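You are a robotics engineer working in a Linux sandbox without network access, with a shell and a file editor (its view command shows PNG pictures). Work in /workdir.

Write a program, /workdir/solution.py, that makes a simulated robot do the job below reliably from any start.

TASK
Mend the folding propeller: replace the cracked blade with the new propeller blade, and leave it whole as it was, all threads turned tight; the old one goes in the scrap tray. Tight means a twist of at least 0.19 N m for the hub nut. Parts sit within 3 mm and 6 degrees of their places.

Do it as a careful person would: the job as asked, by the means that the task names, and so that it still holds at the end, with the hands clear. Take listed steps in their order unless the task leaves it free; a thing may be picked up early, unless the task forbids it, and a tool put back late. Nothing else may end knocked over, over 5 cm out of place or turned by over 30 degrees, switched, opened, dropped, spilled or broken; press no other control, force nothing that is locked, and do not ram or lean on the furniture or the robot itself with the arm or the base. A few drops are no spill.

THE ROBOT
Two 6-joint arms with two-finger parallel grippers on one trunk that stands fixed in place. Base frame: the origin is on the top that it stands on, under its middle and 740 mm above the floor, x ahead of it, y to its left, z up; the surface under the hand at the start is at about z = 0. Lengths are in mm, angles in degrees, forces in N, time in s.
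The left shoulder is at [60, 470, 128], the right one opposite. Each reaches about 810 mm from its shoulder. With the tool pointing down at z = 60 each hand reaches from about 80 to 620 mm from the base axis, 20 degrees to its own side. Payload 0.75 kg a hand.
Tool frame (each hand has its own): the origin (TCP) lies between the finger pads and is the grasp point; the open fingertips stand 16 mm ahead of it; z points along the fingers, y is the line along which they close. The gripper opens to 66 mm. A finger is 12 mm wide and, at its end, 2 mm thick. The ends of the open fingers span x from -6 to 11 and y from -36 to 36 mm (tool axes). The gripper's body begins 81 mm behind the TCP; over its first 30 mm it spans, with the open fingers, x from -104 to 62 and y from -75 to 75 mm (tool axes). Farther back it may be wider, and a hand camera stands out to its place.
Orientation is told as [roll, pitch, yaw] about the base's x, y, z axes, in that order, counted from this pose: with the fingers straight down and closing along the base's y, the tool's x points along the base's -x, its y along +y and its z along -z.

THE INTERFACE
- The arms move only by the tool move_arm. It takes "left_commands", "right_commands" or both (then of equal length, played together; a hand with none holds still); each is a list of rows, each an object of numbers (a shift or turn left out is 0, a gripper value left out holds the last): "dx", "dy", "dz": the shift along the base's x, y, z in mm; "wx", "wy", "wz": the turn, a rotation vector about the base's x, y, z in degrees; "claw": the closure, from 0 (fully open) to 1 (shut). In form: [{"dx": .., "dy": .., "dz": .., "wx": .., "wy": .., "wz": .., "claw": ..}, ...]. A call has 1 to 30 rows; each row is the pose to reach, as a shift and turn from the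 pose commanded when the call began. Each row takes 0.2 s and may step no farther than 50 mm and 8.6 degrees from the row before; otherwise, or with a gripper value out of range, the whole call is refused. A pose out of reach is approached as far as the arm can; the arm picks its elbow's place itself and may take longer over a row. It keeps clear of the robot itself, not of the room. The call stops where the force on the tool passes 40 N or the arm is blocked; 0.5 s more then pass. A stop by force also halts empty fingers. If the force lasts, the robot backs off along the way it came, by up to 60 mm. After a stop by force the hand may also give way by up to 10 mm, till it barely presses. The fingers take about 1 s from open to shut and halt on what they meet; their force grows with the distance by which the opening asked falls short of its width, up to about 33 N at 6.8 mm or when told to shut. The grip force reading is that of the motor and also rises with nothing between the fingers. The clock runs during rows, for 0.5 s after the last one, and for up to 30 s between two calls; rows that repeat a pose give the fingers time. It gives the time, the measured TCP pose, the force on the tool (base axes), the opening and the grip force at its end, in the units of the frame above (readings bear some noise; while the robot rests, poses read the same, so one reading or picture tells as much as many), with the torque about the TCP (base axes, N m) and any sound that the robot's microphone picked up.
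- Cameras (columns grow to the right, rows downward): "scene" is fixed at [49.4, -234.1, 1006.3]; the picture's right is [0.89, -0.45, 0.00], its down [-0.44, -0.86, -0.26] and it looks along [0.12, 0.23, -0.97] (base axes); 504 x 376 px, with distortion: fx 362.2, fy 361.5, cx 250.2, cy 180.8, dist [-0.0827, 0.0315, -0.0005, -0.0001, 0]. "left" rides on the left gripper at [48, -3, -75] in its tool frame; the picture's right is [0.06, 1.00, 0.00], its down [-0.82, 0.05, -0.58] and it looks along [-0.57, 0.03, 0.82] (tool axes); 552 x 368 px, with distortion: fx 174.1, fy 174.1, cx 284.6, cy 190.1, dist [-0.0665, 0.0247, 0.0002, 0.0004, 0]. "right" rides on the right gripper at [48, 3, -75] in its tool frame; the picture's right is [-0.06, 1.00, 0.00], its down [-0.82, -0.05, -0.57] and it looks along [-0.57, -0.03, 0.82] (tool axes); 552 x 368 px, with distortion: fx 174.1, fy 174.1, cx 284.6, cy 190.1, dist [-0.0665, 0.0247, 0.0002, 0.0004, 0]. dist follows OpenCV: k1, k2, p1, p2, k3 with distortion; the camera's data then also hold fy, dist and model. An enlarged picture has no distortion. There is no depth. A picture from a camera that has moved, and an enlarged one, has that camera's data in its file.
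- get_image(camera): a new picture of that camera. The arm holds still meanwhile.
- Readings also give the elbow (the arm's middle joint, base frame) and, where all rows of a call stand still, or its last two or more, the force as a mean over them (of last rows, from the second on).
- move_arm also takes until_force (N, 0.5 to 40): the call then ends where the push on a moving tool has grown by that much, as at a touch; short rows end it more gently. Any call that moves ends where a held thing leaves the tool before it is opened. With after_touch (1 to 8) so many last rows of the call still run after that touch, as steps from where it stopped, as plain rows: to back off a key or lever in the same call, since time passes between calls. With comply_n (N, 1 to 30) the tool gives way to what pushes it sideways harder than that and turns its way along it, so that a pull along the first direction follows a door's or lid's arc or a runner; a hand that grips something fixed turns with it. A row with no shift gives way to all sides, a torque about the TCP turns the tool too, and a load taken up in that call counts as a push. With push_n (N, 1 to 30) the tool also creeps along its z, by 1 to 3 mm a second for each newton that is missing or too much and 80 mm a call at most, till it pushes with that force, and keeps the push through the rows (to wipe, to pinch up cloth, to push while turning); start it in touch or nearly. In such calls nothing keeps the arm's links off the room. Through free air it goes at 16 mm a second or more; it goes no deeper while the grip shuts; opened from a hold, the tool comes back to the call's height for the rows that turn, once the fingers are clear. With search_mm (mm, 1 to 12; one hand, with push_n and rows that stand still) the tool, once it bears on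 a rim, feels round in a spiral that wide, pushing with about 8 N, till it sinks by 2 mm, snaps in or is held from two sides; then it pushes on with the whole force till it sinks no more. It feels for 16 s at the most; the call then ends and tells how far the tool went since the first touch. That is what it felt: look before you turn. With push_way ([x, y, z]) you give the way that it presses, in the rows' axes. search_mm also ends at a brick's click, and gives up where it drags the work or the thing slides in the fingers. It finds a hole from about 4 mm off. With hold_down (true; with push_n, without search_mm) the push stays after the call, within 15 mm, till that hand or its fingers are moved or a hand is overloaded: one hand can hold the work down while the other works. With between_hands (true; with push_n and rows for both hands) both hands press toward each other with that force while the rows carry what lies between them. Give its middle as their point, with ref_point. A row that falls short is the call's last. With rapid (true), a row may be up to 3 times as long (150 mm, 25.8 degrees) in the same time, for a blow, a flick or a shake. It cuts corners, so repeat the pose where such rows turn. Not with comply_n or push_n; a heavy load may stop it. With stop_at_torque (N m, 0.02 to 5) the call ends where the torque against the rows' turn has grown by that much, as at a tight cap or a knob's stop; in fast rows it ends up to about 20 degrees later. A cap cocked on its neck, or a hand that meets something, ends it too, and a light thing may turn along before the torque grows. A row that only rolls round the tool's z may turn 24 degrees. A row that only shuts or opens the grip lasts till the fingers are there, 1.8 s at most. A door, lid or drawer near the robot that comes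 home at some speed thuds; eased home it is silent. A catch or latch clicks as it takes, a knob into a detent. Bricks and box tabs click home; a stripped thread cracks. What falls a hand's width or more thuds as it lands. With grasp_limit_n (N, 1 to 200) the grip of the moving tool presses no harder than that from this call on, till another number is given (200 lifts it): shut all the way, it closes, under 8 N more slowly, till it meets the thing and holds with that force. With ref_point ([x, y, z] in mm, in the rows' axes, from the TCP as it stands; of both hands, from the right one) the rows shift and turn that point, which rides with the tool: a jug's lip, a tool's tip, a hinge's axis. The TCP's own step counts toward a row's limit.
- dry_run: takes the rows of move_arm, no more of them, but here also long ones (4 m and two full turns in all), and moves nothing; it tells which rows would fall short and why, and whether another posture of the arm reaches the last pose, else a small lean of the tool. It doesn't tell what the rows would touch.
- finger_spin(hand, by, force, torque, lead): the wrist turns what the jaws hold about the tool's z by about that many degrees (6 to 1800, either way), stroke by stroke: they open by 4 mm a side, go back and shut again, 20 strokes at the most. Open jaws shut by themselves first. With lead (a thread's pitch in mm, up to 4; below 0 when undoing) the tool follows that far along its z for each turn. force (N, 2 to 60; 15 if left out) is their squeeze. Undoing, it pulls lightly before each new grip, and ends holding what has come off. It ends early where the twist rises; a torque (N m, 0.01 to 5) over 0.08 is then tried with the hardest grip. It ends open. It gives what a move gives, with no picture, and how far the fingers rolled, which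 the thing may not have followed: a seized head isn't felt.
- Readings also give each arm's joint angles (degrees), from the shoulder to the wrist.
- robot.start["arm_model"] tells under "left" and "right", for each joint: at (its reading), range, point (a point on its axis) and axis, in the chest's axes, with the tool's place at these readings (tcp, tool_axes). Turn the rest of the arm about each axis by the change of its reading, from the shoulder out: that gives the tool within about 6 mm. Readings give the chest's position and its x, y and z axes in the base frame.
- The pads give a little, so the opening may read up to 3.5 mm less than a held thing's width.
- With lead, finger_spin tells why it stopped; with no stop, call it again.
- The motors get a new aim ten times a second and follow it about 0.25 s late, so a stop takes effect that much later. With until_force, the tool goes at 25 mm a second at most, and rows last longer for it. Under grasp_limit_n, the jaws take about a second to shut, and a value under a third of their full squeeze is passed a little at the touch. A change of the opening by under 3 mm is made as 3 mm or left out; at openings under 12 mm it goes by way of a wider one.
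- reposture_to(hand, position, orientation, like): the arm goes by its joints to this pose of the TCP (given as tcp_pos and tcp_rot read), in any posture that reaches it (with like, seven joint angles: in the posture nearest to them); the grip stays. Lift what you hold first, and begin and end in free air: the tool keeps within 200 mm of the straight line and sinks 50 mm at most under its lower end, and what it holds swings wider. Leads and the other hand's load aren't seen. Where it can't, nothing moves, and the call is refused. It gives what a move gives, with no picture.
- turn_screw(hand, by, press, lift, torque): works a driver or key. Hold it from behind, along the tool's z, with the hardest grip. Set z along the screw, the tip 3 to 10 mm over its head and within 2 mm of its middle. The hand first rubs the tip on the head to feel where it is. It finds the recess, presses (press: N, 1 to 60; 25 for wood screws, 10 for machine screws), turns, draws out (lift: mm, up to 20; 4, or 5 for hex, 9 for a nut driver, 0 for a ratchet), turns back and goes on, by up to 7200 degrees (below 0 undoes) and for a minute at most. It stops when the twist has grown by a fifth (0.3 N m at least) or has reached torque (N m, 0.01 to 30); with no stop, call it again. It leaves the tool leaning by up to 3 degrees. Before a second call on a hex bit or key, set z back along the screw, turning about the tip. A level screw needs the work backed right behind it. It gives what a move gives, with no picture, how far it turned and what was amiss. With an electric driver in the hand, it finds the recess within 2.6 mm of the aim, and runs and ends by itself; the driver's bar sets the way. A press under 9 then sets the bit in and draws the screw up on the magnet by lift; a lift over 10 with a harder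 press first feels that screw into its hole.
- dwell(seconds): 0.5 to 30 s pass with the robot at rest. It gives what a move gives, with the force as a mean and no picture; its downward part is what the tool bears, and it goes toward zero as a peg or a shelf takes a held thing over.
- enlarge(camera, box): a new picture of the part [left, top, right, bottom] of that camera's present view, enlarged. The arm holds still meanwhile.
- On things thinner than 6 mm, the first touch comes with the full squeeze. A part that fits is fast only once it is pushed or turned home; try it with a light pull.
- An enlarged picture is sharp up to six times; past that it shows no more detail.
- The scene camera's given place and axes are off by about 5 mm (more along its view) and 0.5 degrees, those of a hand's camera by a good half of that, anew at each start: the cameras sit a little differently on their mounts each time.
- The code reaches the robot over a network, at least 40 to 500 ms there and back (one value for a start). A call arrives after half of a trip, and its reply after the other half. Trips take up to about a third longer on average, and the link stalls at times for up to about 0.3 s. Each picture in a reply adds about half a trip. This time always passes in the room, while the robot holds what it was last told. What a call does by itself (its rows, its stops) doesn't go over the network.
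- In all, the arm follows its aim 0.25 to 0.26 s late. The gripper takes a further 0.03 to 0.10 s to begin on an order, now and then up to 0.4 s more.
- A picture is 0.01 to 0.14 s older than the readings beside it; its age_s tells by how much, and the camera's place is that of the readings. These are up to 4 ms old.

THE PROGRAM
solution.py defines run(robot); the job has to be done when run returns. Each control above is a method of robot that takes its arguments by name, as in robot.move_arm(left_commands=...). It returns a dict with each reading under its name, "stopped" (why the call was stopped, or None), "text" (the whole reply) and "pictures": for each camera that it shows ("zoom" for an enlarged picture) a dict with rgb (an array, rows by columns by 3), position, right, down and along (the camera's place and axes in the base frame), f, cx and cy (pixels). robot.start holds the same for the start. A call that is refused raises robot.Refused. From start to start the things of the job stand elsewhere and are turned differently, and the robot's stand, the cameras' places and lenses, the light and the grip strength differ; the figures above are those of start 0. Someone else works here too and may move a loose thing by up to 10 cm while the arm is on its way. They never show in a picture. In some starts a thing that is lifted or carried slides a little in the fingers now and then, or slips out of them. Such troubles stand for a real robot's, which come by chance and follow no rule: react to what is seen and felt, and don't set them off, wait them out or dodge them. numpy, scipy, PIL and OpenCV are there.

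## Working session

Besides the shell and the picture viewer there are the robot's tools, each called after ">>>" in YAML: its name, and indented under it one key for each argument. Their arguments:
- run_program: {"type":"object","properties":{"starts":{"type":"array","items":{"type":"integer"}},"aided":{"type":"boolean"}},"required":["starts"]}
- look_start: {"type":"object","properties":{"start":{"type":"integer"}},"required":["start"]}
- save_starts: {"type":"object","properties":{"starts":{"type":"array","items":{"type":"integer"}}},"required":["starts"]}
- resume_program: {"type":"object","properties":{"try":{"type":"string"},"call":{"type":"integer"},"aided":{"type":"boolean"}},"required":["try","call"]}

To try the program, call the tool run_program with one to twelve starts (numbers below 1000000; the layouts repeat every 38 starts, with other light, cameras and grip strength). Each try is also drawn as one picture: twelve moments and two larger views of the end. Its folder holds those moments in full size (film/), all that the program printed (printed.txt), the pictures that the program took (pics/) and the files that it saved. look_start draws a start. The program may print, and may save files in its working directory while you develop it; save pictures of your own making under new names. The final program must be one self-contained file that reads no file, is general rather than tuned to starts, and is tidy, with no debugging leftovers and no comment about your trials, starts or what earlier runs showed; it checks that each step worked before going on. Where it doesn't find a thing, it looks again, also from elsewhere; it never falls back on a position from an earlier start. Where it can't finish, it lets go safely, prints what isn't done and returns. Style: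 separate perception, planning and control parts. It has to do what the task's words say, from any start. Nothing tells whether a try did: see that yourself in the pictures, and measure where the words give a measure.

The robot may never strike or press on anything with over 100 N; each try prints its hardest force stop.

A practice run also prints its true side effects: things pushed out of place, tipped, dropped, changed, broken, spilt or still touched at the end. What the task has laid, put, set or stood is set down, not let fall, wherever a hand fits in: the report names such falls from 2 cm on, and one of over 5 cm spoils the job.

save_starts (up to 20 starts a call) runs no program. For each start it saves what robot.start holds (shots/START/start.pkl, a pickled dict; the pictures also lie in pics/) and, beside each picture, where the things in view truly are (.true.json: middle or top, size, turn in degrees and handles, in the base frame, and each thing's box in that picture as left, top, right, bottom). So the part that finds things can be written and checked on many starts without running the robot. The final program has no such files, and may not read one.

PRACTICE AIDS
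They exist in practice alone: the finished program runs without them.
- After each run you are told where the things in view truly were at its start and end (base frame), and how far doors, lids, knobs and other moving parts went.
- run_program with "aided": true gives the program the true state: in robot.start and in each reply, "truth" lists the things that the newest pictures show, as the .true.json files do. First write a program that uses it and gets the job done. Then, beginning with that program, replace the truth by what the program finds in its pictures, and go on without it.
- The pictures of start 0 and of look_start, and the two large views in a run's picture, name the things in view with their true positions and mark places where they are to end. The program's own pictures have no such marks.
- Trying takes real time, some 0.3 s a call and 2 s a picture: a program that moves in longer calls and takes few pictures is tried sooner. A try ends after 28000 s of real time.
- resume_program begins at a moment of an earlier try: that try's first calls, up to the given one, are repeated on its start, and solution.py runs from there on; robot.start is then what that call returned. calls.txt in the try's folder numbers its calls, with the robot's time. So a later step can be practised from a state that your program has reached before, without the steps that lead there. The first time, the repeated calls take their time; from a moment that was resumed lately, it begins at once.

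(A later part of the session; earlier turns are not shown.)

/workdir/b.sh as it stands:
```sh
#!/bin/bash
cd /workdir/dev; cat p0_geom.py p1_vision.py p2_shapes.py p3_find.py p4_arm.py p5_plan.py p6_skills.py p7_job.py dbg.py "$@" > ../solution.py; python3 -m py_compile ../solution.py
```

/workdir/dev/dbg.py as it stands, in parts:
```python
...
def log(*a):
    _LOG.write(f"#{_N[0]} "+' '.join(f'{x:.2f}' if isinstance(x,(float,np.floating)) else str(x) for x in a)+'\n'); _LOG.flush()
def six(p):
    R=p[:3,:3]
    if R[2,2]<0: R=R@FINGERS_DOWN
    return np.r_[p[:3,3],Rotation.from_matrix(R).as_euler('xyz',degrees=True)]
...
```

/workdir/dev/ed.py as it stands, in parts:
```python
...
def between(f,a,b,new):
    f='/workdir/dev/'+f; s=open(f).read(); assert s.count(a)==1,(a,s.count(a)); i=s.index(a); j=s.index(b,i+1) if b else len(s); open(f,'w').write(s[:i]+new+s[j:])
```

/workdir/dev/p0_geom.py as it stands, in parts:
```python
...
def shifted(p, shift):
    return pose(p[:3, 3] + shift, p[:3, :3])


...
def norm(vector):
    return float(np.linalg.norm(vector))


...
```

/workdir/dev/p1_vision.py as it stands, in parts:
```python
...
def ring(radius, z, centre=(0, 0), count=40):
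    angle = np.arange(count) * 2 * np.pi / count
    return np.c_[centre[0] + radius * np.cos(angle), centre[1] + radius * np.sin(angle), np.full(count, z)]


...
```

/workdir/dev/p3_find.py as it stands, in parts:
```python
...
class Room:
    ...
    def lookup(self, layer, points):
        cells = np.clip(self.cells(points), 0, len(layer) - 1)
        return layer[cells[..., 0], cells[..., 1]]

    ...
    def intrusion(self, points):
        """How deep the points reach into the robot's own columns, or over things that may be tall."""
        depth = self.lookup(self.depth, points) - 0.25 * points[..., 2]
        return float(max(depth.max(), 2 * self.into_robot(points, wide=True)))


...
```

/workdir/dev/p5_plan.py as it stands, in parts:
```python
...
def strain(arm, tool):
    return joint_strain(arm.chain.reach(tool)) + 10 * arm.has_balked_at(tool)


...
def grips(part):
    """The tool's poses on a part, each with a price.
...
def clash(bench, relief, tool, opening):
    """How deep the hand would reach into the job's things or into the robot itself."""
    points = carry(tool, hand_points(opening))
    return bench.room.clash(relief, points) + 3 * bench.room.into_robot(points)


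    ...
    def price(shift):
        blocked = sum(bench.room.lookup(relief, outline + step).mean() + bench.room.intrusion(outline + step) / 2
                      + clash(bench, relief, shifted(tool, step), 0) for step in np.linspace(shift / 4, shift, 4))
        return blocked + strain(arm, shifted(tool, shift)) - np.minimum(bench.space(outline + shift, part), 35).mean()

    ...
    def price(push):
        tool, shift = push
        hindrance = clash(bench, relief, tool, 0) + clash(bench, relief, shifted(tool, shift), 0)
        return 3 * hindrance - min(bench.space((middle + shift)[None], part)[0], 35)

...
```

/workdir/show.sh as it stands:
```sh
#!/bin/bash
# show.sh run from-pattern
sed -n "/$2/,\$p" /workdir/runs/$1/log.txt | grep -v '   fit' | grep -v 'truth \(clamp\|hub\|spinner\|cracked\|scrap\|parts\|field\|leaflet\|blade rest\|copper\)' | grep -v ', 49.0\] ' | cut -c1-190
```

>>> run_program:
  starts: [117,118,123,124,125,127,129,128]
  aided: true

```text
start 117: the program ran to its end; ended at 556 s after 307 calls; force stops 0; side effects: none; picture: runs/045_start117/film.png
truly, at the start (base frame, mm): propeller blade middle [269.0, 372.0, 28.0], turned -5.0 degrees; propeller blade middle [215.0, 153.0, 49.0], turned 90.0 degrees; clamp bar middle [215.0, 50.0, 57.0], turned -90.0 degrees; spinner middle [215.0, 50.0, 85.0], turned -90.0 degrees; cracked blade middle [215.0, -53.0, 49.0], turned -90.0 degrees; scrap tray top [247.0, -273.0, 4.0], turned -72.0 degrees; leaflet middle [549.0, 48.0, 133.0], turned -94.0 degrees; blade rest middle [267.0, 372.0, 12.0], turned -95.0 degrees; scrap tray middle [247.0, -273.0, 14.0], turned -72.0 degrees; parts bin middle [550.0, 390.0, 30.0], turned -90.0 degrees; copper link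 middle [-20.0, -150.0, 8.0], turned -90.0 degrees
truly, at the end (base frame, mm): propeller blade middle [269.0, 372.0, 28.0], turned -5.0 degrees; propeller blade middle [215.0, 153.0, 49.0], turned 90.0 degrees; clamp bar middle [305.0, 210.0, 5.0], turned -90.0 degrees; hub nut middle [126.0, 150.0, 8.0], turned 15.0 degrees; spinner middle [305.0, 110.0, 23.0], turned -90.0 degrees; cracked blade middle [249.0, -271.0, 8.0], turned -163.0 degrees; scrap tray top [247.0, -273.0, 4.0], turned -72.0 degrees; blade rest middle [267.0, 372.0, 12.0], turned -95.0 degrees; scrap tray middle [247.0, -273.0, 14.0], turned -72.0 degrees; parts bin middle [550.0, 390.0, 30.0], turned -90.0 degrees; parts bin middle [550.0, 560.0, 30.0], turned -90.0 degrees; field case middle [570.0, -380.0, 38.0], turned -90.0 degrees
Could not fit the new blade: the left arm did not get there: out of reach.
Could not fit the new blade: the left arm did not get there: out of reach.
Could not fit the new blade: the left arm did not get there: out of reach.
Could not fit the new blade: the left arm did not get there: out of reach.
Could not fit the new blade: the left arm did not get there: out of reach.
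Could not fit the new blade: the left arm did not get there: out of reach.
Could not fit the new blade: the left arm did not get there: out of reach.
Not done: fit the new blade; keep the good blade in its place; fit the clamp bar; start the hub nut; turn the hub nut tight; press the spinner on.

start 118: the program ran to its end; ended at 538 s after 324 calls; force stops 0; side effects: none; picture: runs/045_start118/film.png
truly, at the start (base frame, mm): propeller blade middle [288.0, 428.0, 28.0], turned 15.0 degrees; propeller blade middle [215.0, 203.0, 49.0], turned 90.0 degrees; clamp bar middle [215.0, 100.0, 57.0], turned -90.0 degrees; spinner middle [215.0, 100.0, 85.0], turned -90.0 degrees; cracked blade middle [215.0, -3.0, 49.0], turned -90.0 degrees; scrap tray top [227.0, -221.0, 4.0], turned -127.0 degrees; field case middle [570.0, -330.0, 38.0], turned -90.0 degrees; scrap tray middle [227.0, -221.0, 14.0], turned -127.0 degrees; blade rest middle [286.0, 427.0, 12.0], turned -75.0 degrees; leaflet middle [497.0, 100.0, 133.0], turned -99.0 degrees; parts bin middle [550.0, 440.0, 30.0], turned -90.0 degrees
truly, at the end (base frame, mm): propeller blade middle [288.0, 428.0, 28.0], turned 15.0 degrees; propeller blade middle [215.0, 203.0, 49.0], turned 90.0 degrees; clamp bar middle [306.0, 199.0, 5.0], turned -90.0 degrees; hub nut middle [124.0, 159.0, 8.0], turned 75.0 degrees; spinner middle [321.0, 88.0, 23.0], turned -114.0 degrees; cracked blade middle [228.0, -219.0, 8.0], turned -38.0 degrees; scrap tray top [227.0, -221.0, 4.0], turned -127.0 degrees; blade rest middle [286.0, 427.0, 12.0], turned -75.0 degrees; parts bin middle [550.0, 440.0, 30.0], turned -90.0 degrees; parts bin middle [550.0, 610.0, 30.0], turned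 -90.0 degrees; field case middle [570.0, -330.0, 38.0], turned -90.0 degrees; scrap tray middle [227.0, -221.0, 14.0], turned -127.0 degrees; leaflet middle [497.0, 100.0, 133.0], turned -99.0 degrees
Could not take the clamp bar off: the left arm did not get there: stopped in row 6 (left hand): the held thing left the tool; the commanded pose is now the measured one.
Could not fit the new blade: the left arm did not get there: out of reach.
Could not fit the new blade: the left arm did not get there: out of reach.
Could not fit the new blade: the left arm did not get there: out of reach.
Could not fit the new blade: the left arm did not get there: out of reach.
Could not fit the new blade: the left arm did not get there: out of reach.
Could not fit the new blade: the left arm did not get there: out of reach.
Could not fit the new blade: the left arm did not get there: out of reach.
Not done: fit the new blade; keep the good blade in its place; fit the clamp bar; start the hub nut; turn the hub nut tight; press the spinner on.

start 123: the program ran to its end; ended at 497 s after 288 calls; force stops 0; side effects: none; picture: runs/045_start123/film.png
truly, at the start (base frame, mm): propeller blade middle [202.0, 305.0, 28.0], turned -34.0 degrees; propeller blade middle [215.0, 103.0, 49.0], turned 90.0 degrees; clamp bar middle [215.0, 0.0, 57.0], turned -90.0 degrees; spinner middle [215.0, 0.0, 85.0], turned -90.0 degrees; cracked blade middle [215.0, -103.0, 49.0], turned -90.0 degrees; scrap tray top [247.0, -296.0, 4.0], turned -101.0 degrees; leaflet middle [516.0, -3.0, 133.0], turned -83.0 degrees; scrap tray middle [247.0, -296.0, 14.0], turned -101.0 degrees; blade rest middle [200.0, 306.0, 12.0], turned -124.0 degrees; parts bin middle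 [550.0, 340.0, 30.0], turned -90.0 degrees; copper link middle [-20.0, -200.0, 8.0], turned -90.0 degrees; field case middle [570.0, -430.0, 38.0], turned -90.0 degrees
truly, at the end (base frame, mm): propeller blade middle [202.0, 305.0, 28.0], turned -34.0 degrees; propeller blade middle [215.0, 103.0, 49.0], turned 90.0 degrees; clamp bar middle [304.0, 19.0, 5.0], turned -90.0 degrees; hub nut middle [122.0, 160.0, 8.0], turned -117.0 degrees; spinner middle [300.0, 122.0, 23.0], turned -81.0 degrees; cracked blade middle [248.0, -290.0, 8.0], turned 168.0 degrees; scrap tray top [247.0, -296.0, 4.0], turned -101.0 degrees; blade rest middle [200.0, 306.0, 12.0], turned -124.0 degrees; parts bin middle [550.0, 510.0, 30.0], turned -90.0 degrees; scrap tray middle [247.0, -296.0, 14.0], turned -101.0 degrees; field case middle [570.0, -430.0, 38.0], turned -90.0 degrees; parts bin middle [550.0, 340.0, 30.0], turned -90.0 degrees
Could not fit the new blade: the left arm did not get there: out of reach.
Could not fit the new blade: the left arm did not get there: out of reach.
Could not fit the new blade: the left arm did not get there: out of reach.
Could not fit the new blade: the left arm did not get there: out of reach.
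Could not fit the new blade: the left arm did not get there: out of reach.
Could not fit the new blade: the left arm did not get there: out of reach.
Could not fit the new blade: the left arm did not get there: out of reach.
Not done: fit the new blade; keep the good blade in its place; fit the clamp bar; start the hub nut; turn the hub nut tight; press the spinner on.

start 124: the program ran to its end; ended at 858 s after 586 calls; force stops 0; side effects: none; picture: runs/045_start124/film.png
truly, at the start (base frame, mm): propeller blade middle [193.0, 237.0, 28.0], turned -7.0 degrees; propeller blade middle [215.0, 53.0, 49.0], turned 90.0 degrees; clamp bar middle [215.0, -50.0, 57.0], turned -90.0 degrees; spinner middle [215.0, -50.0, 85.0], turned -90.0 degrees; cracked blade middle [215.0, -153.0, 49.0], turned -90.0 degrees; scrap tray top [301.0, -392.0, 4.0], turned -79.0 degrees; leaflet middle [433.0, -45.0, 133.0], turned -94.0 degrees; scrap tray middle [301.0, -392.0, 14.0], turned -79.0 degrees; blade rest middle [191.0, 237.0, 12.0], turned -97.0 degrees; field case middle [570.0, -480.0, 38.0], turned -90.0 degrees; copper link middle [-20.0, -250.0, 8.0], turned -90.0 degrees; parts bin middle [550.0, 290.0, 30.0], turned -90.0 degrees
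truly, at the end (base frame, mm): propeller blade middle [215.0, -153.0, 49.0], turned -90.0 degrees; propeller blade middle [215.0, 53.0, 49.0], turned 90.0 degrees; clamp bar middle [215.0, -51.0, 57.0], turned -90.0 degrees; spinner middle [215.0, -50.0, 85.0], turned -90.0 degrees; cracked blade middle [298.0, -390.0, 8.0], turned -170.0 degrees; scrap tray top [301.0, -392.0, 4.0], turned -79.0 degrees; scrap tray middle [301.0, -392.0, 14.0], turned -79.0 degrees; field case middle [570.0, -480.0, 38.0], turned -90.0 degrees; parts bin middle [550.0, 460.0, 30.0], turned -90.0 degrees; parts bin middle [550.0, 290.0, 30.0], turned -90.0 degrees; blade rest middle [192.0, 239.0, 12.0], turned -98.0 degrees
The propeller is mended.

start 125: the program ran to its end; ended at 928 s after 551 calls; force stops 0; side effects: none; picture: runs/045_start125/film.png
truly, at the start (base frame, mm): propeller blade middle [132.0, 295.0, 28.0], turned -5.0 degrees; propeller blade middle [165.0, 103.0, 49.0], turned 90.0 degrees; clamp bar middle [165.0, 0.0, 57.0], turned -90.0 degrees; spinner middle [165.0, 0.0, 85.0], turned -90.0 degrees; cracked blade middle [165.0, -103.0, 49.0], turned -90.0 degrees; scrap tray top [189.0, -308.0, 4.0], turned -94.0 degrees; leaflet middle [438.0, -3.0, 133.0], turned -102.0 degrees; scrap tray middle [189.0, -308.0, 14.0], turned -94.0 degrees; blade rest middle [131.0, 295.0, 12.0], turned -95.0 degrees; parts bin middle [500.0, 340.0, 30.0], turned -90.0 degrees; field case middle [520.0, -430.0, 38.0], turned -90.0 degrees
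truly, at the end (base frame, mm): propeller blade middle [165.0, -103.0, 49.0], turned -91.0 degrees; propeller blade middle [165.0, 103.0, 49.0], turned 90.0 degrees; clamp bar middle [166.0, -1.0, 57.0], turned -90.0 degrees; spinner middle [165.0, 0.0, 85.0], turned -90.0 degrees; cracked blade middle [189.0, -310.0, 8.0], turned 175.0 degrees; scrap tray top [189.0, -308.0, 4.0], turned -94.0 degrees; field case middle [520.0, -430.0, 38.0], turned -90.0 degrees; parts bin middle [500.0, 510.0, 30.0], turned -90.0 degrees; scrap tray middle [189.0, -308.0, 14.0], turned -94.0 degrees; parts bin middle [503.0, 340.0, 30.0], turned -90.0 degrees; blade rest middle [131.0, 295.0, 12.0], turned -95.0 degrees
The propeller is mended.

start 127: the program ran to its end; ended at 829 s after 535 calls; force stops 0; side effects: none; picture: runs/045_start127/film.png
truly, at the start (base frame, mm): propeller blade middle [254.0, 292.0, 28.0], turned -9.0 degrees; propeller blade middle [165.0, 103.0, 49.0], turned 90.0 degrees; clamp bar middle [165.0, 0.0, 57.0], turned -90.0 degrees; spinner middle [165.0, 0.0, 85.0], turned -90.0 degrees; cracked blade middle [165.0, -103.0, 49.0], turned -90.0 degrees; scrap tray top [174.0, -297.0, 4.0], turned -128.0 degrees; leaflet middle [521.0, 35.0, 133.0], turned -92.0 degrees; blade rest middle [252.0, 293.0, 12.0], turned -99.0 degrees; scrap tray middle [174.0, -297.0, 14.0], turned -128.0 degrees; parts bin middle [500.0, 340.0, 30.0], turned -90.0 degrees
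truly, at the end (base frame, mm): propeller blade middle [165.0, -103.0, 49.0], turned -90.0 degrees; propeller blade middle [165.0, 103.0, 49.0], turned 90.0 degrees; clamp bar middle [165.0, 0.0, 57.0], turned -90.0 degrees; spinner middle [165.0, 0.0, 85.0], turned -89.0 degrees; cracked blade middle [168.0, -298.0, 8.0], turned -37.0 degrees; scrap tray top [174.0, -297.0, 4.0], turned -128.0 degrees; parts bin middle [500.0, 510.0, 30.0], turned -90.0 degrees; field case middle [520.0, -430.0, 38.0], turned -90.0 degrees; parts bin middle [500.0, 340.0, 30.0], turned -90.0 degrees; blade rest middle [251.0, 293.0, 12.0], turned -100.0 degrees; scrap tray middle [174.0, -297.0, 14.0], turned -128.0 degrees
The propeller is mended.

start 129: the program ran to its end; ended at 1297 s after 884 calls; force stops 0; side effects: none; picture: runs/045_start129/film.png
truly, at the start (base frame, mm): propeller blade middle [193.0, 238.0, 28.0], turned 4.0 degrees; propeller blade middle [215.0, 103.0, 49.0], turned 90.0 degrees; clamp bar middle [215.0, 0.0, 57.0], turned -90.0 degrees; spinner middle [215.0, 0.0, 85.0], turned -90.0 degrees; cracked blade middle [215.0, -103.0, 49.0], turned -90.0 degrees; scrap tray top [262.0, -284.0, 4.0], turned -104.0 degrees; scrap tray middle [262.0, -284.0, 14.0], turned -104.0 degrees; blade rest middle [192.0, 238.0, 12.0], turned -86.0 degrees; leaflet middle [573.0, 5.0, 133.0], turned -98.0 degrees; parts bin middle [550.0, 340.0, 30.0], turned -90.0 degrees; copper link middle [-20.0, -200.0, 8.0], turned -90.0 degrees; field case middle [570.0, -430.0, 38.0], turned -90.0 degrees
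truly, at the end (base frame, mm): propeller blade middle [215.0, -103.0, 49.0], turned -90.0 degrees; propeller blade middle [215.0, 103.0, 49.0], turned 90.0 degrees; clamp bar middle [216.0, -1.0, 57.0], turned -90.0 degrees; spinner middle [215.0, 0.0, 85.0], turned -90.0 degrees; cracked blade middle [258.0, -286.0, 8.0], turned -14.0 degrees; scrap tray top [262.0, -284.0, 4.0], turned -104.0 degrees; scrap tray middle [262.0, -284.0, 14.0], turned -104.0 degrees; parts bin middle [550.0, 510.0, 30.0], turned -90.0 degrees; field case middle [570.0, -430.0, 38.0], turned -90.0 degrees; parts bin middle [550.0, 340.0, 30.0], turned -90.0 degrees; blade rest middle [192.0, 237.0, 12.0], turned -86.0 degrees
Could not fit the new blade: no hand has got the new blade.
The propeller is mended.

start 128: the program ran to its end; ended at 982 s after 553 calls; force stops 0; side effects: none; picture: runs/045_start128/film.png
truly, at the start (base frame, mm): propeller blade middle [152.0, 262.0, 28.0], turned -22.0 degrees; propeller blade middle [165.0, 103.0, 49.0], turned 90.0 degrees; clamp bar middle [165.0, 0.0, 57.0], turned -90.0 degrees; spinner middle [165.0, 0.0, 85.0], turned -90.0 degrees; cracked blade middle [165.0, -103.0, 49.0], turned -90.0 degrees; scrap tray top [132.0, -268.0, 4.0], turned -86.0 degrees; leaflet middle [409.0, 14.0, 133.0], turned -92.0 degrees; blade rest middle [151.0, 263.0, 12.0], turned -112.0 degrees; parts bin middle [500.0, 340.0, 30.0], turned -90.0 degrees; scrap tray middle [132.0, -268.0, 14.0], turned -86.0 degrees; field case middle [520.0, -430.0, 38.0], turned -90.0 degrees
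truly, at the end (base frame, mm): propeller blade middle [165.0, -103.0, 49.0], turned -90.0 degrees; propeller blade middle [165.0, 103.0, 49.0], turned 90.0 degrees; clamp bar middle [165.0, 0.0, 57.0], turned -91.0 degrees; spinner middle [165.0, 0.0, 85.0], turned -90.0 degrees; cracked blade middle [126.0, -269.0, 8.0], turned -176.0 degrees; scrap tray top [127.0, -270.0, 4.0], turned -86.0 degrees; field case middle [520.0, -430.0, 38.0], turned -90.0 degrees; parts bin middle [500.0, 510.0, 30.0], turned -90.0 degrees; parts bin middle [500.0, 340.0, 30.0], turned -90.0 degrees; blade rest middle [151.0, 263.0, 12.0], turned -112.0 degrees; scrap tray middle [127.0, -270.0, 14.0], turned -86.0 degrees
The propeller is mended.
```

```bash
cd /workdir; ./show.sh 045_start129 'fit the new blade' | grep -v 'press \|find new' | head -130
```

```text
#180 ===== fit the new blade 274.60
#183    truth propeller blade [193.0, 238.0, 28.0] 4.00 0
#186    truth propeller blade [193.0, 238.0, 28.0] 4.00 0
#186 grip new blade left [  0.08   0.    18.4    0.   -20.     0.  ] [113.52 250.09  13.9   -0.17  -0.99   4.05] 20.13
#189    truth propeller blade [193.0, 238.0, 28.0] 4.00 0
#193 close new blade [117.23 254.65  16.76   0.21   1.02   3.28] [ 0.8   2.04  0.58  0.42 -0.15  0.04] 0.84 318 [0.11 0.04 0.18 0.44 0.17 0.07]
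#197 shut on new blade left [118.06 254.34  35.3   -0.39 -19.33   3.31] F [0.8, -1.4, 0.9] T [0.11, 0.1, 0.07] w 19.70 g 33.10 t 314.30
#200 load new blade [ 6.12  0.14 16.84 -0.98 20.26 -0.63] [-0.79  0.14 -0.39 -0.33 -0.08 -0.39] 0.57 138 [0.11 0.06 0.29 0.54 0.21 0.27]
#200 turnover [ 393.06  322.76    0.      0.      0.   -120.09] 12.66 192
#203 over left [ 364.42  275.09  175.1   -11.19   84.24 -129.81] F [1.2, -0.1, 4.4] T [-0.36, 0.26, -0.2] w 19.70 g 33.30 t 331.00
#203    truth propeller blade [384.0, 282.0, 105.0] 53.00 105
#207 laid left [ 308.7   177.83   28.42   -0.82   -0.24 -120.3 ] F [9.5, -12.1, -3.0] T [0.4, 0.14, -0.01] w 19.20 g 5.90 t 340.00
#207    truth propeller blade [378.0, 212.0, 10.0] 37.00 177
#221    truth propeller blade [374.0, 216.0, 5.0] 37.00 156
#225 uprightness 0.94 230 0.91 208
#225    truth propeller blade [374.0, 216.0, 5.0] 37.00 156
#228 uprightness 0.94 209 0.97 203
#228    truth propeller blade [374.0, 216.0, 5.0] 37.00 156
#228 grip new blade left [20.5  0.  17.5  0.   0.   0. ] [307.99 188.02   4.37  -0.8    0.01  37.24] 0.00
#231    truth propeller blade [374.0, 216.0, 5.0] 37.00 156
#235 uprightness 0.62 139 0.88 198
#235    truth propeller blade [374.0, 216.0, 5.0] 37.00 156
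#235 grip new blade left [  0.08   0.    18.4    0.   -20.     0.  ] [306.02 186.66   4.61  16.03   1.2   36.43] 60.20
#235 drag [411.13 259.21  20.77   0.     0.   -90.09] [ 55.43 -22.96   0.  ]
#246 drag from left [411.77 259.58  19.78   0.06   0.09 -89.99] F [3.2, -0.4, 15.8] T [0.37, 0.51, 0.01] w 0.00 g 24.80 t 399.20
#246    truth propeller blade [371.0, 221.0, 2.0] 36.00 175
#247 drag to left [467.01 235.24  21.27  -0.22  -0.3  -89.72] F [-16.5, 8.3, 5.3] T [-0.12, -0.29, 0.07] w 0.00 g 24.70 t 403.40
#247    truth propeller blade [423.0, 198.0, 2.0] 34.00 176
#251    truth propeller blade [423.0, 198.0, 2.0] 34.00 177
#255 uprightness 0.74 172 1.00 226
#255    truth propeller blade [423.0, 198.0, 2.0] 34.00 177
#255 grip new blade left [  0.08   0.    18.4    0.   -20.     0.  ] [356.06 171.34  -0.25  -0.09   0.66  34.42] 32.83
#255 drag [463.31 240.84  17.25   0.     0.   -90.09] [-60.   0.   0.]
#266 drag from left [465.02 239.84  21.08   0.46  -0.33 -90.05] F [3.5, -2.6, 15.6] T [0.26, 0.13, -0.07] w 0.00 g 25.70 t 433.30
#266    truth propeller blade [425.0, 197.0, 2.0] 34.00 177
#267 drag to left [404.85 242.16  20.38   0.41  -0.34 -89.69] F [14.1, -7.9, 2.8] T [0.16, 0.3, 0.02] w 0.00 g 25.80 t 437.50
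#267    truth propeller blade [366.0, 198.0, 2.0] 34.00 177
#271    truth propeller blade [365.0, 198.0, 2.0] 34.00 177
#275 uprightness 0.75 176 1.00 227
#275    truth propeller blade [365.0, 198.0, 2.0] 34.00 177
#275 grip new blade left [  0.08   0.    18.4    0.   -20.     0.  ] [296.5  172.03  -2.27  -0.46   0.78  34.53] 37.26
#275 drag [403.6  241.75  14.96   0.     0.   -90.09] [60.  0.  0.]
#284 drag from left [405.28 241.36  19.81   0.81  -0.25 -89.99] F [-0.8, 2.1, 19.3] T [0.26, 0.11, -0.13] w 0.00 g 23.00 t 466.00
#284    truth propeller blade [365.0, 198.0, 2.0] 34.00 177
#285 drag to left [463.6  236.07  21.04   0.36  -0.83 -89.74] F [-18.0, 6.8, 16.0] T [-0.11, -0.23, 0.06] w 0.00 g 22.90 t 470.20
#285    truth propeller blade [422.0, 193.0, 2.0] 34.00 177
#289    truth propeller blade [423.0, 196.0, 2.0] 34.00 177
#293 uprightness 0.74 173 0.99 226
#293    truth propeller blade [423.0, 196.0, 2.0] 34.00 177
#293 grip new blade left [  0.08   0.    18.4    0.   -20.     0.  ] [355.96 169.32  -1.05  -0.51   0.45  34.82] 35.24
#293 drag [462.68 239.59  16.93   0.     0.   -90.09] [-60.   0.   0.]
#304 drag from left [464.84 238.45  20.97   0.77  -0.45 -89.75] F [12.1, -6.1, 16.3] T [0.17, 0.41, 0.05] w 0.00 g 25.70 t 500.20
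#304    truth propeller blade [427.0, 195.0, 2.0] 33.00 177
#305 drag to left [404.34 239.3   20.38   0.81  -0.45 -89.89] F [13.6, -8.7, 1.0] T [0.15, 0.34, 0.01] w 0.00 g 25.80 t 504.40
#305    truth propeller blade [368.0, 195.0, 2.0] 34.00 177
#309    truth propeller blade [367.0, 195.0, 2.0] 34.00 177
#313 uprightness 0.76 177 1.00 225
#313    truth propeller blade [367.0, 195.0, 2.0] 34.00 177
#313 grip new blade left [  0.08   0.    18.4    0.   -20.     0.  ] [298.45 169.42  -2.58  -0.52   0.66  34.21] 91.06
#313 drag [405.95 238.55  14.93   0.     0.   -90.09] [60.  0.  0.]
#323 drag from left [407.38 237.68  19.99   0.42  -0.23 -89.98] F [2.4, -1.4, 15.2] T [0.32, 0.42, 0.02] w 0.00 g 25.40 t 533.00
#323    truth propeller blade [369.0, 196.0, 2.0] 34.00 176
#324 drag to left [466.33 235.46  21.43   0.57  -0.33 -90.14] F [-16.5, 8.2, 8.4] T [-0.04, -0.29, 0.01] w 0.00 g 25.00 t 537.00
#324    truth propeller blade [426.0, 194.0, 2.0] 34.00 176
#328    truth propeller blade [427.0, 195.0, 2.0] 34.00 177
#332 uprightness 0.75 173 1.00 225
#332    truth propeller blade [427.0, 195.0, 2.0] 34.00 177
#332 grip new blade left [  0.08   0.    18.4    0.   -20.     0.  ] [359.63 168.02  -0.95  -0.51   0.47  34.82] 34.38
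#332 drag [466.35 238.28  16.98   0.     0.   -90.09] [-60.   0.   0.]
#340 drag from left [466.3  237.34  21.25   0.27  -0.12 -90.23] F [7.0, -5.9, 16.9] T [0.21, 0.51, 0.05] w 0.00 g 25.50 t 563.80
#340    truth propeller blade [427.0, 195.0, 2.0] 34.00 177
#341 drag to left [408.16 238.27  20.58   0.52  -0.24 -89.88] F [13.8, -9.1, -0.9] T [0.23, 0.26, -0.05] w 0.00 g 25.90 t 567.80
#341    truth propeller blade [371.0, 195.0, 2.0] 35.00 177
#345    truth propeller blade [370.0, 195.0, 2.0] 35.00 177
#349 uprightness 0.73 172 1.00 229
#349    truth propeller blade [370.0, 195.0, 2.0] 35.00 177
#349 grip new blade left [  0.08   0.    18.4    0.   -20.     0.  ] [303.21 167.97  -2.07  -0.41   0.77  35.15] 89.68
#349 drag [409.51 238.86  15.19   0.     0.   -90.09] [60.  0.  0.]
#358 drag from left [410.88 237.75  20.14   0.41  -0.33 -89.87] F [6.5, -4.6, 14.7] T [0.29, 0.35, 0.0] w 0.00 g 25.30 t 595.10
#358    truth propeller blade [372.0, 194.0, 2.0] 34.00 177
#359 drag to left [469.49 235.72  21.28   0.26  -0.41 -90.22] F [-16.4, 7.2, 8.6] T [-0.07, -0.31, -0.03] w 0.00 g 25.40 t 599.20
#359    truth propeller blade [429.0, 193.0, 2.0] 34.00 177
#363    truth propeller blade [429.0, 194.0, 2.0] 34.00 177
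#367 uprightness 0.73 173 1.00 228
#367    truth propeller blade [429.0, 194.0, 2.0] 34.00 177
#367 grip new blade left [  0.08   0.    18.4    0.   -20.     0.  ] [362.15 166.74  -0.57  -0.34   0.47  34.74] 30.74
#367 drag [468.98 236.84  17.36   0.     0.   -90.09] [-60.   0.   0.]
#378 drag from left [470.79 235.72  21.31   0.87  -0.24 -89.83] F [8.6, -4.5, 15.4] T [0.1, 0.38, 0.02] w 0.00 g 23.10 t 628.60
#378    truth propeller blade [432.0, 194.0, 2.0] 33.00 177
#379 drag to left [409.93 235.38  20.5    0.71  -0.64 -89.67] F [14.3, -7.9, 1.4] T [0.17, 0.35, -0.02] w 0.00 g 23.20 t 632.80
#379    truth propeller blade [373.0, 192.0, 2.0] 33.00 177
#383    truth propeller blade [372.0, 193.0, 2.0] 34.00 177
#387 uprightness 0.73 174 0.99 228
#387    truth propeller blade [372.0, 193.0, 2.0] 34.00 177
#387 grip new blade left [  0.08   0.    18.4    0.   -20.     0.  ] [303.33 167.83  -2.06  -0.35   0.88  33.86] 89.67
#387 drag [411.3  236.28  14.95   0.     0.   -90.09] [60.  0.  0.]
#396 drag from left [412.2  235.95  20.09   0.22  -0.22 -89.76] F [5.8, -2.0, 15.8] T [0.23, 0.41, -0.06] w 0.00 g 25.10 t 659.30
#396    truth propeller blade [371.0, 193.0, 2.0] 34.00 177
#397 drag to left [471.05 233.82  21.36   0.19  -0.12 -89.71] F [-16.0, 7.0, 11.6] T [-0.12, -0.24, 0.04] w 0.00 g 25.40 t 663.30
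#397    truth propeller blade [429.0, 192.0, 2.0] 34.00 176
#401    truth propeller blade [429.0, 195.0, 2.0] 34.00 177
#405 uprightness 0.74 172 1.00 226
#405    truth propeller blade [429.0, 195.0, 2.0] 34.00 177
#405 grip new blade left [  0.08   0.    18.4    0.   -20.     0.  ] [361.5  167.89  -0.13  -0.21   0.58  34.64] 30.41
#405 drag [468.47 237.8   17.55   0.     0.   -90.09] [-60.   0.   0.]
#417 drag from left [470.14 236.61  21.38   0.46  -0.42 -89.93] F [-6.7, 4.9, 16.9] T [0.09, 0.08, -0.12] w 0.00 g 25.90 t 694.60
#417    truth propeller blade [431.0, 193.0, 2.0] 34.00 177
#418 drag to left [410.92 235.97  20.52   1.11  -0.45 -90.08] F [14.7, -7.7, 1.6] T [0.14, 0.34, -0.02] w 0.00 g 25.20 t 698.80
#418    truth propeller blade [373.0, 192.0, 2.0] 34.00 177
#422    truth propeller blade [371.0, 192.0, 2.0] 35.00 177
#426 uprightness 0.75 172 1.00 221
#426    truth propeller blade [371.0, 192.0, 2.0] 35.00 177
#426 grip new blade left [  0.08   0.    18.4    0.   -20.     0.  ] [303.37 165.9   -2.25  -0.39   0.71  34.93] 90.27
#426 drag [409.95 236.38  15.14   0.     0.   -90.09] [60.  0.  0.]
#435 drag from left [410.11 235.58  20.07   0.32  -0.12 -90.07] F [0.4, -1.4, 15.9] T [0.25, 0.48, 0.06] w 0.00 g 25.50 t 726.00
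#435    truth propeller blade [372.0, 192.0, 2.0] 35.00 177
#436 drag to left [470.13 232.93  21.51   0.07  -0.51 -90.01] F [-16.5, 7.2, 9.8] T [-0.11, -0.26, 0.02] w 0.00 g 25.70 t 730.00
#436    truth propeller blade [430.0, 189.0, 2.0] 35.00 177
#437 TROUBLE no hand has got the new blade 731.60
#437    truth propeller blade [431.0, 190.0, 2.0] 35.00 177
#444    truth propeller blade [431.0, 190.0, 2.0] 35.00 177
#448 uprightness 0.74 174 0.99 224
#448    truth propeller blade [431.0, 190.0, 2.0] 35.00 177
#448 grip new blade left [  0.08   0.    18.4    0.   -20.     0.  ] [364.44 162.76  -0.2   -0.19   0.56  35.58] 31.79
#448 drag [470.17 234.43  17.53   0.     0.   -90.09] [-60.   0.   0.]
#457 drag from left [471.95 233.02  21.35   0.47  -0.32 -90.02] F [12.8, -7.1, 15.5] T [0.18, 0.45, 0.09] w 0.00 g 23.30 t 765.10
#457    truth propeller blade [432.0, 189.0, 2.0] 33.00 177
#458 drag to left [410.53 234.98  20.47   0.63  -0.14 -89.77] F [14.5, -9.1, 1.2] T [0.12, 0.36, 0.0] w 0.00 g 23.20 t 769.30
#458    truth propeller blade [372.0, 190.0, 2.0] 34.00 177
#462    truth propeller blade [371.0, 190.0, 2.0] 34.00 177
```

```bash
cd /workdir/dev; python3 - <<'E'
from ed import *
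between('p5_plan.py','''    def price(shift):
        blocked''','''    log('drag', six(tool), shift)''','''    def price(shift):
        blocked = sum(bench.room.lookup(relief, outline + step).mean() + bench.room.intrusion(outline + step) / 2
                      + clash(bench, relief, shifted(tool, step), 0) for step in np.linspace(shift / 5, shift, 5))
        hindered = min(clash(bench, relief, shifted(part.pose, shift) @ grip, part.width + 20)
                       for _, grip in grips(part))
        space = np.minimum(bench.space(outline + shift, part), 35).mean()
        return blocked + 3 * min(hindered, 8) + strain(arm, shifted(tool, shift)) + norm(shift) / 10 - space

    shift = min([*ring(60, 0, count=16), *ring(110, 0, count=16)], key=price)
''')
E
sed -n '/^def plan_drag/,/^def plan_topple/p' p5_plan.py; cat ed.py; cat drop.py
```

```text
def plan_drag(arm, bench, part):
    """The tool's pose with its shut fingers on a flat part, and the shift that draws the part out into the open."""
    relief, ends = bench.relief(part), (45, 130) if part.is_blade else (-13, 13)
    pokes = [poking(arm, bench, relief, carry(part.pose, (x, 0, part.sight))) for x in np.linspace(*ends, 4)]
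    tool = min(pokes, key=lambda poke: 3 * poke[0] - abs((inverse(bench.stand) @ poke[1])[0, 3]))[1]
    outline = carry(part.pose, part.footprint)

    def price(shift):
        blocked = sum(bench.room.lookup(relief, outline + step).mean() + bench.room.intrusion(outline + step) / 2
                      + clash(bench, relief, shifted(tool, step), 0) for step in np.linspace(shift / 5, shift, 5))
        hindered = min(clash(bench, relief, shifted(part.pose, shift) @ grip, part.width + 20)
                       for _, grip in grips(part))
        space = np.minimum(bench.space(outline + shift, part), 35).mean()
        return blocked + 3 * min(hindered, 8) + strain(arm, shifted(tool, shift)) + norm(shift) / 10 - space

    shift = min([*ring(60, 0, count=16), *ring(110, 0, count=16)], key=price)
    log('drag', six(tool), shift)  #DBG
    return tool, shift


def plan_topple(arm, bench, part):
def sub(f,a,b):
    f='/workdir/dev/'+f; s=open(f).read(); assert s.count(a)==1,(f,a,s.count(a)); open(f,'w').write(s.replace(a,b))
def between(f,a,b,new):
    f='/workdir/dev/'+f; s=open(f).read(); assert s.count(a)==1,(a,s.count(a)); i=s.index(a); j=s.index(b,i+1) if b else len(s); open(f,'w').write(s[:i]+new+s[j:])

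# dev hook: lets a part go in mid air, to practise recovery.  (part, nth time held, 'lift'|'carry', fraction)
DROPS={
 20:[('spinner',1,'lift',1),('clamp bar',2,'carry',0.5)],
 21:[('spinner',1,'carry',0.5),('new blade',1,'carry',0.2)],
 22:[('hub nut',1,'lift',1),('spinner',2,'carry',0.5)],
 23:[('hub nut',1,'carry',0.5),('new blade',1,'carry',0.6)],
 24:[('clamp bar',1,'lift',1),('hub nut',2,'carry',0.5)],
 25:[('clamp bar',1,'carry',0.5),('new blade',1,'carry',0.9)],
 26:[('cracked blade',1,'lift',1),('clamp bar',2,'carry',0.85)],
 27:[('cracked blade',1,'carry',0.5),('hub nut',2,'carry',0.85)],
 29:[('cracked blade',1,'carry',0.2),('spinner',2,'carry',0.85)],
 30:[('spinner',1,'carry',0.25),('hub nut',2,'carry',0.3)],
 31:[('hub nut',1,'carry',0.25),('clamp bar',2,'carry',0.3)],
 32:[('clamp bar',1,'carry',0.25),('spinner',2,'carry',0.3)],
}
_D=[]; _HELD={}; _MODE=[None]
def _which(robot):
    for k in DROPS:
        s=pickle.load(open(f'/workdir/shots/{k}/start.pkl','rb'))
        if norm(np.array(s['pictures']['scene']['position'])-robot.start['pictures']['scene']['position'])<1: return k
_close,_lift,_travel,_move=Hand.close_on,Hand.lift_off,Hand.travel,Arm.move
def close_on(s,part):
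    _close(s,part); _HELD[part.name]=_HELD.get(part.name,0)+1
def _due(s,mode):
    for d in _D:
        if s.load and d[0]==s.load.name and _HELD.get(d[0])==d[1] and d[2]==mode: return d
def _drop(s,d):
    _D.remove(d); log('DROP',d,six(s.load_pose)); w=s.load.width
    s.open_to(w+7); s.shut(); s.anchor(); raise Trouble('the held thing left the tool')
def lift_off(s):
    _MODE[0]='lift'
    try: _lift(s)
    finally: _MODE[0]=None
def travel(s,*a,**k):
    _MODE[0]='carry'
    try: _travel(s,*a,**k)
    finally: _MODE[0]=None
def move(s,*goals,**k):
    d=_due(s,_MODE[0])
    if not d: return _move(s,*goals,**k)
    L=line_through([s.pose,*goals],5,6); n=max(1,int(d[3]*(len(L)-1)))
    _move(s,*L[1:n+1][::-1][::4][::-1],**k); _drop(s,d)
Hand.close_on,Hand.lift_off,Hand.travel,Hand.move=close_on,lift_off,travel,move
_run2=run
def run(robot):
    k=_which(robot) if not REPLAY else int(REPLAY[0].split('start')[1]); _D.extend(DROPS.get(k,[])); log('drops',k,_D); _run2(robot)
```

```bash
cd /workdir; ./b.sh
```

```text
(no output)
```

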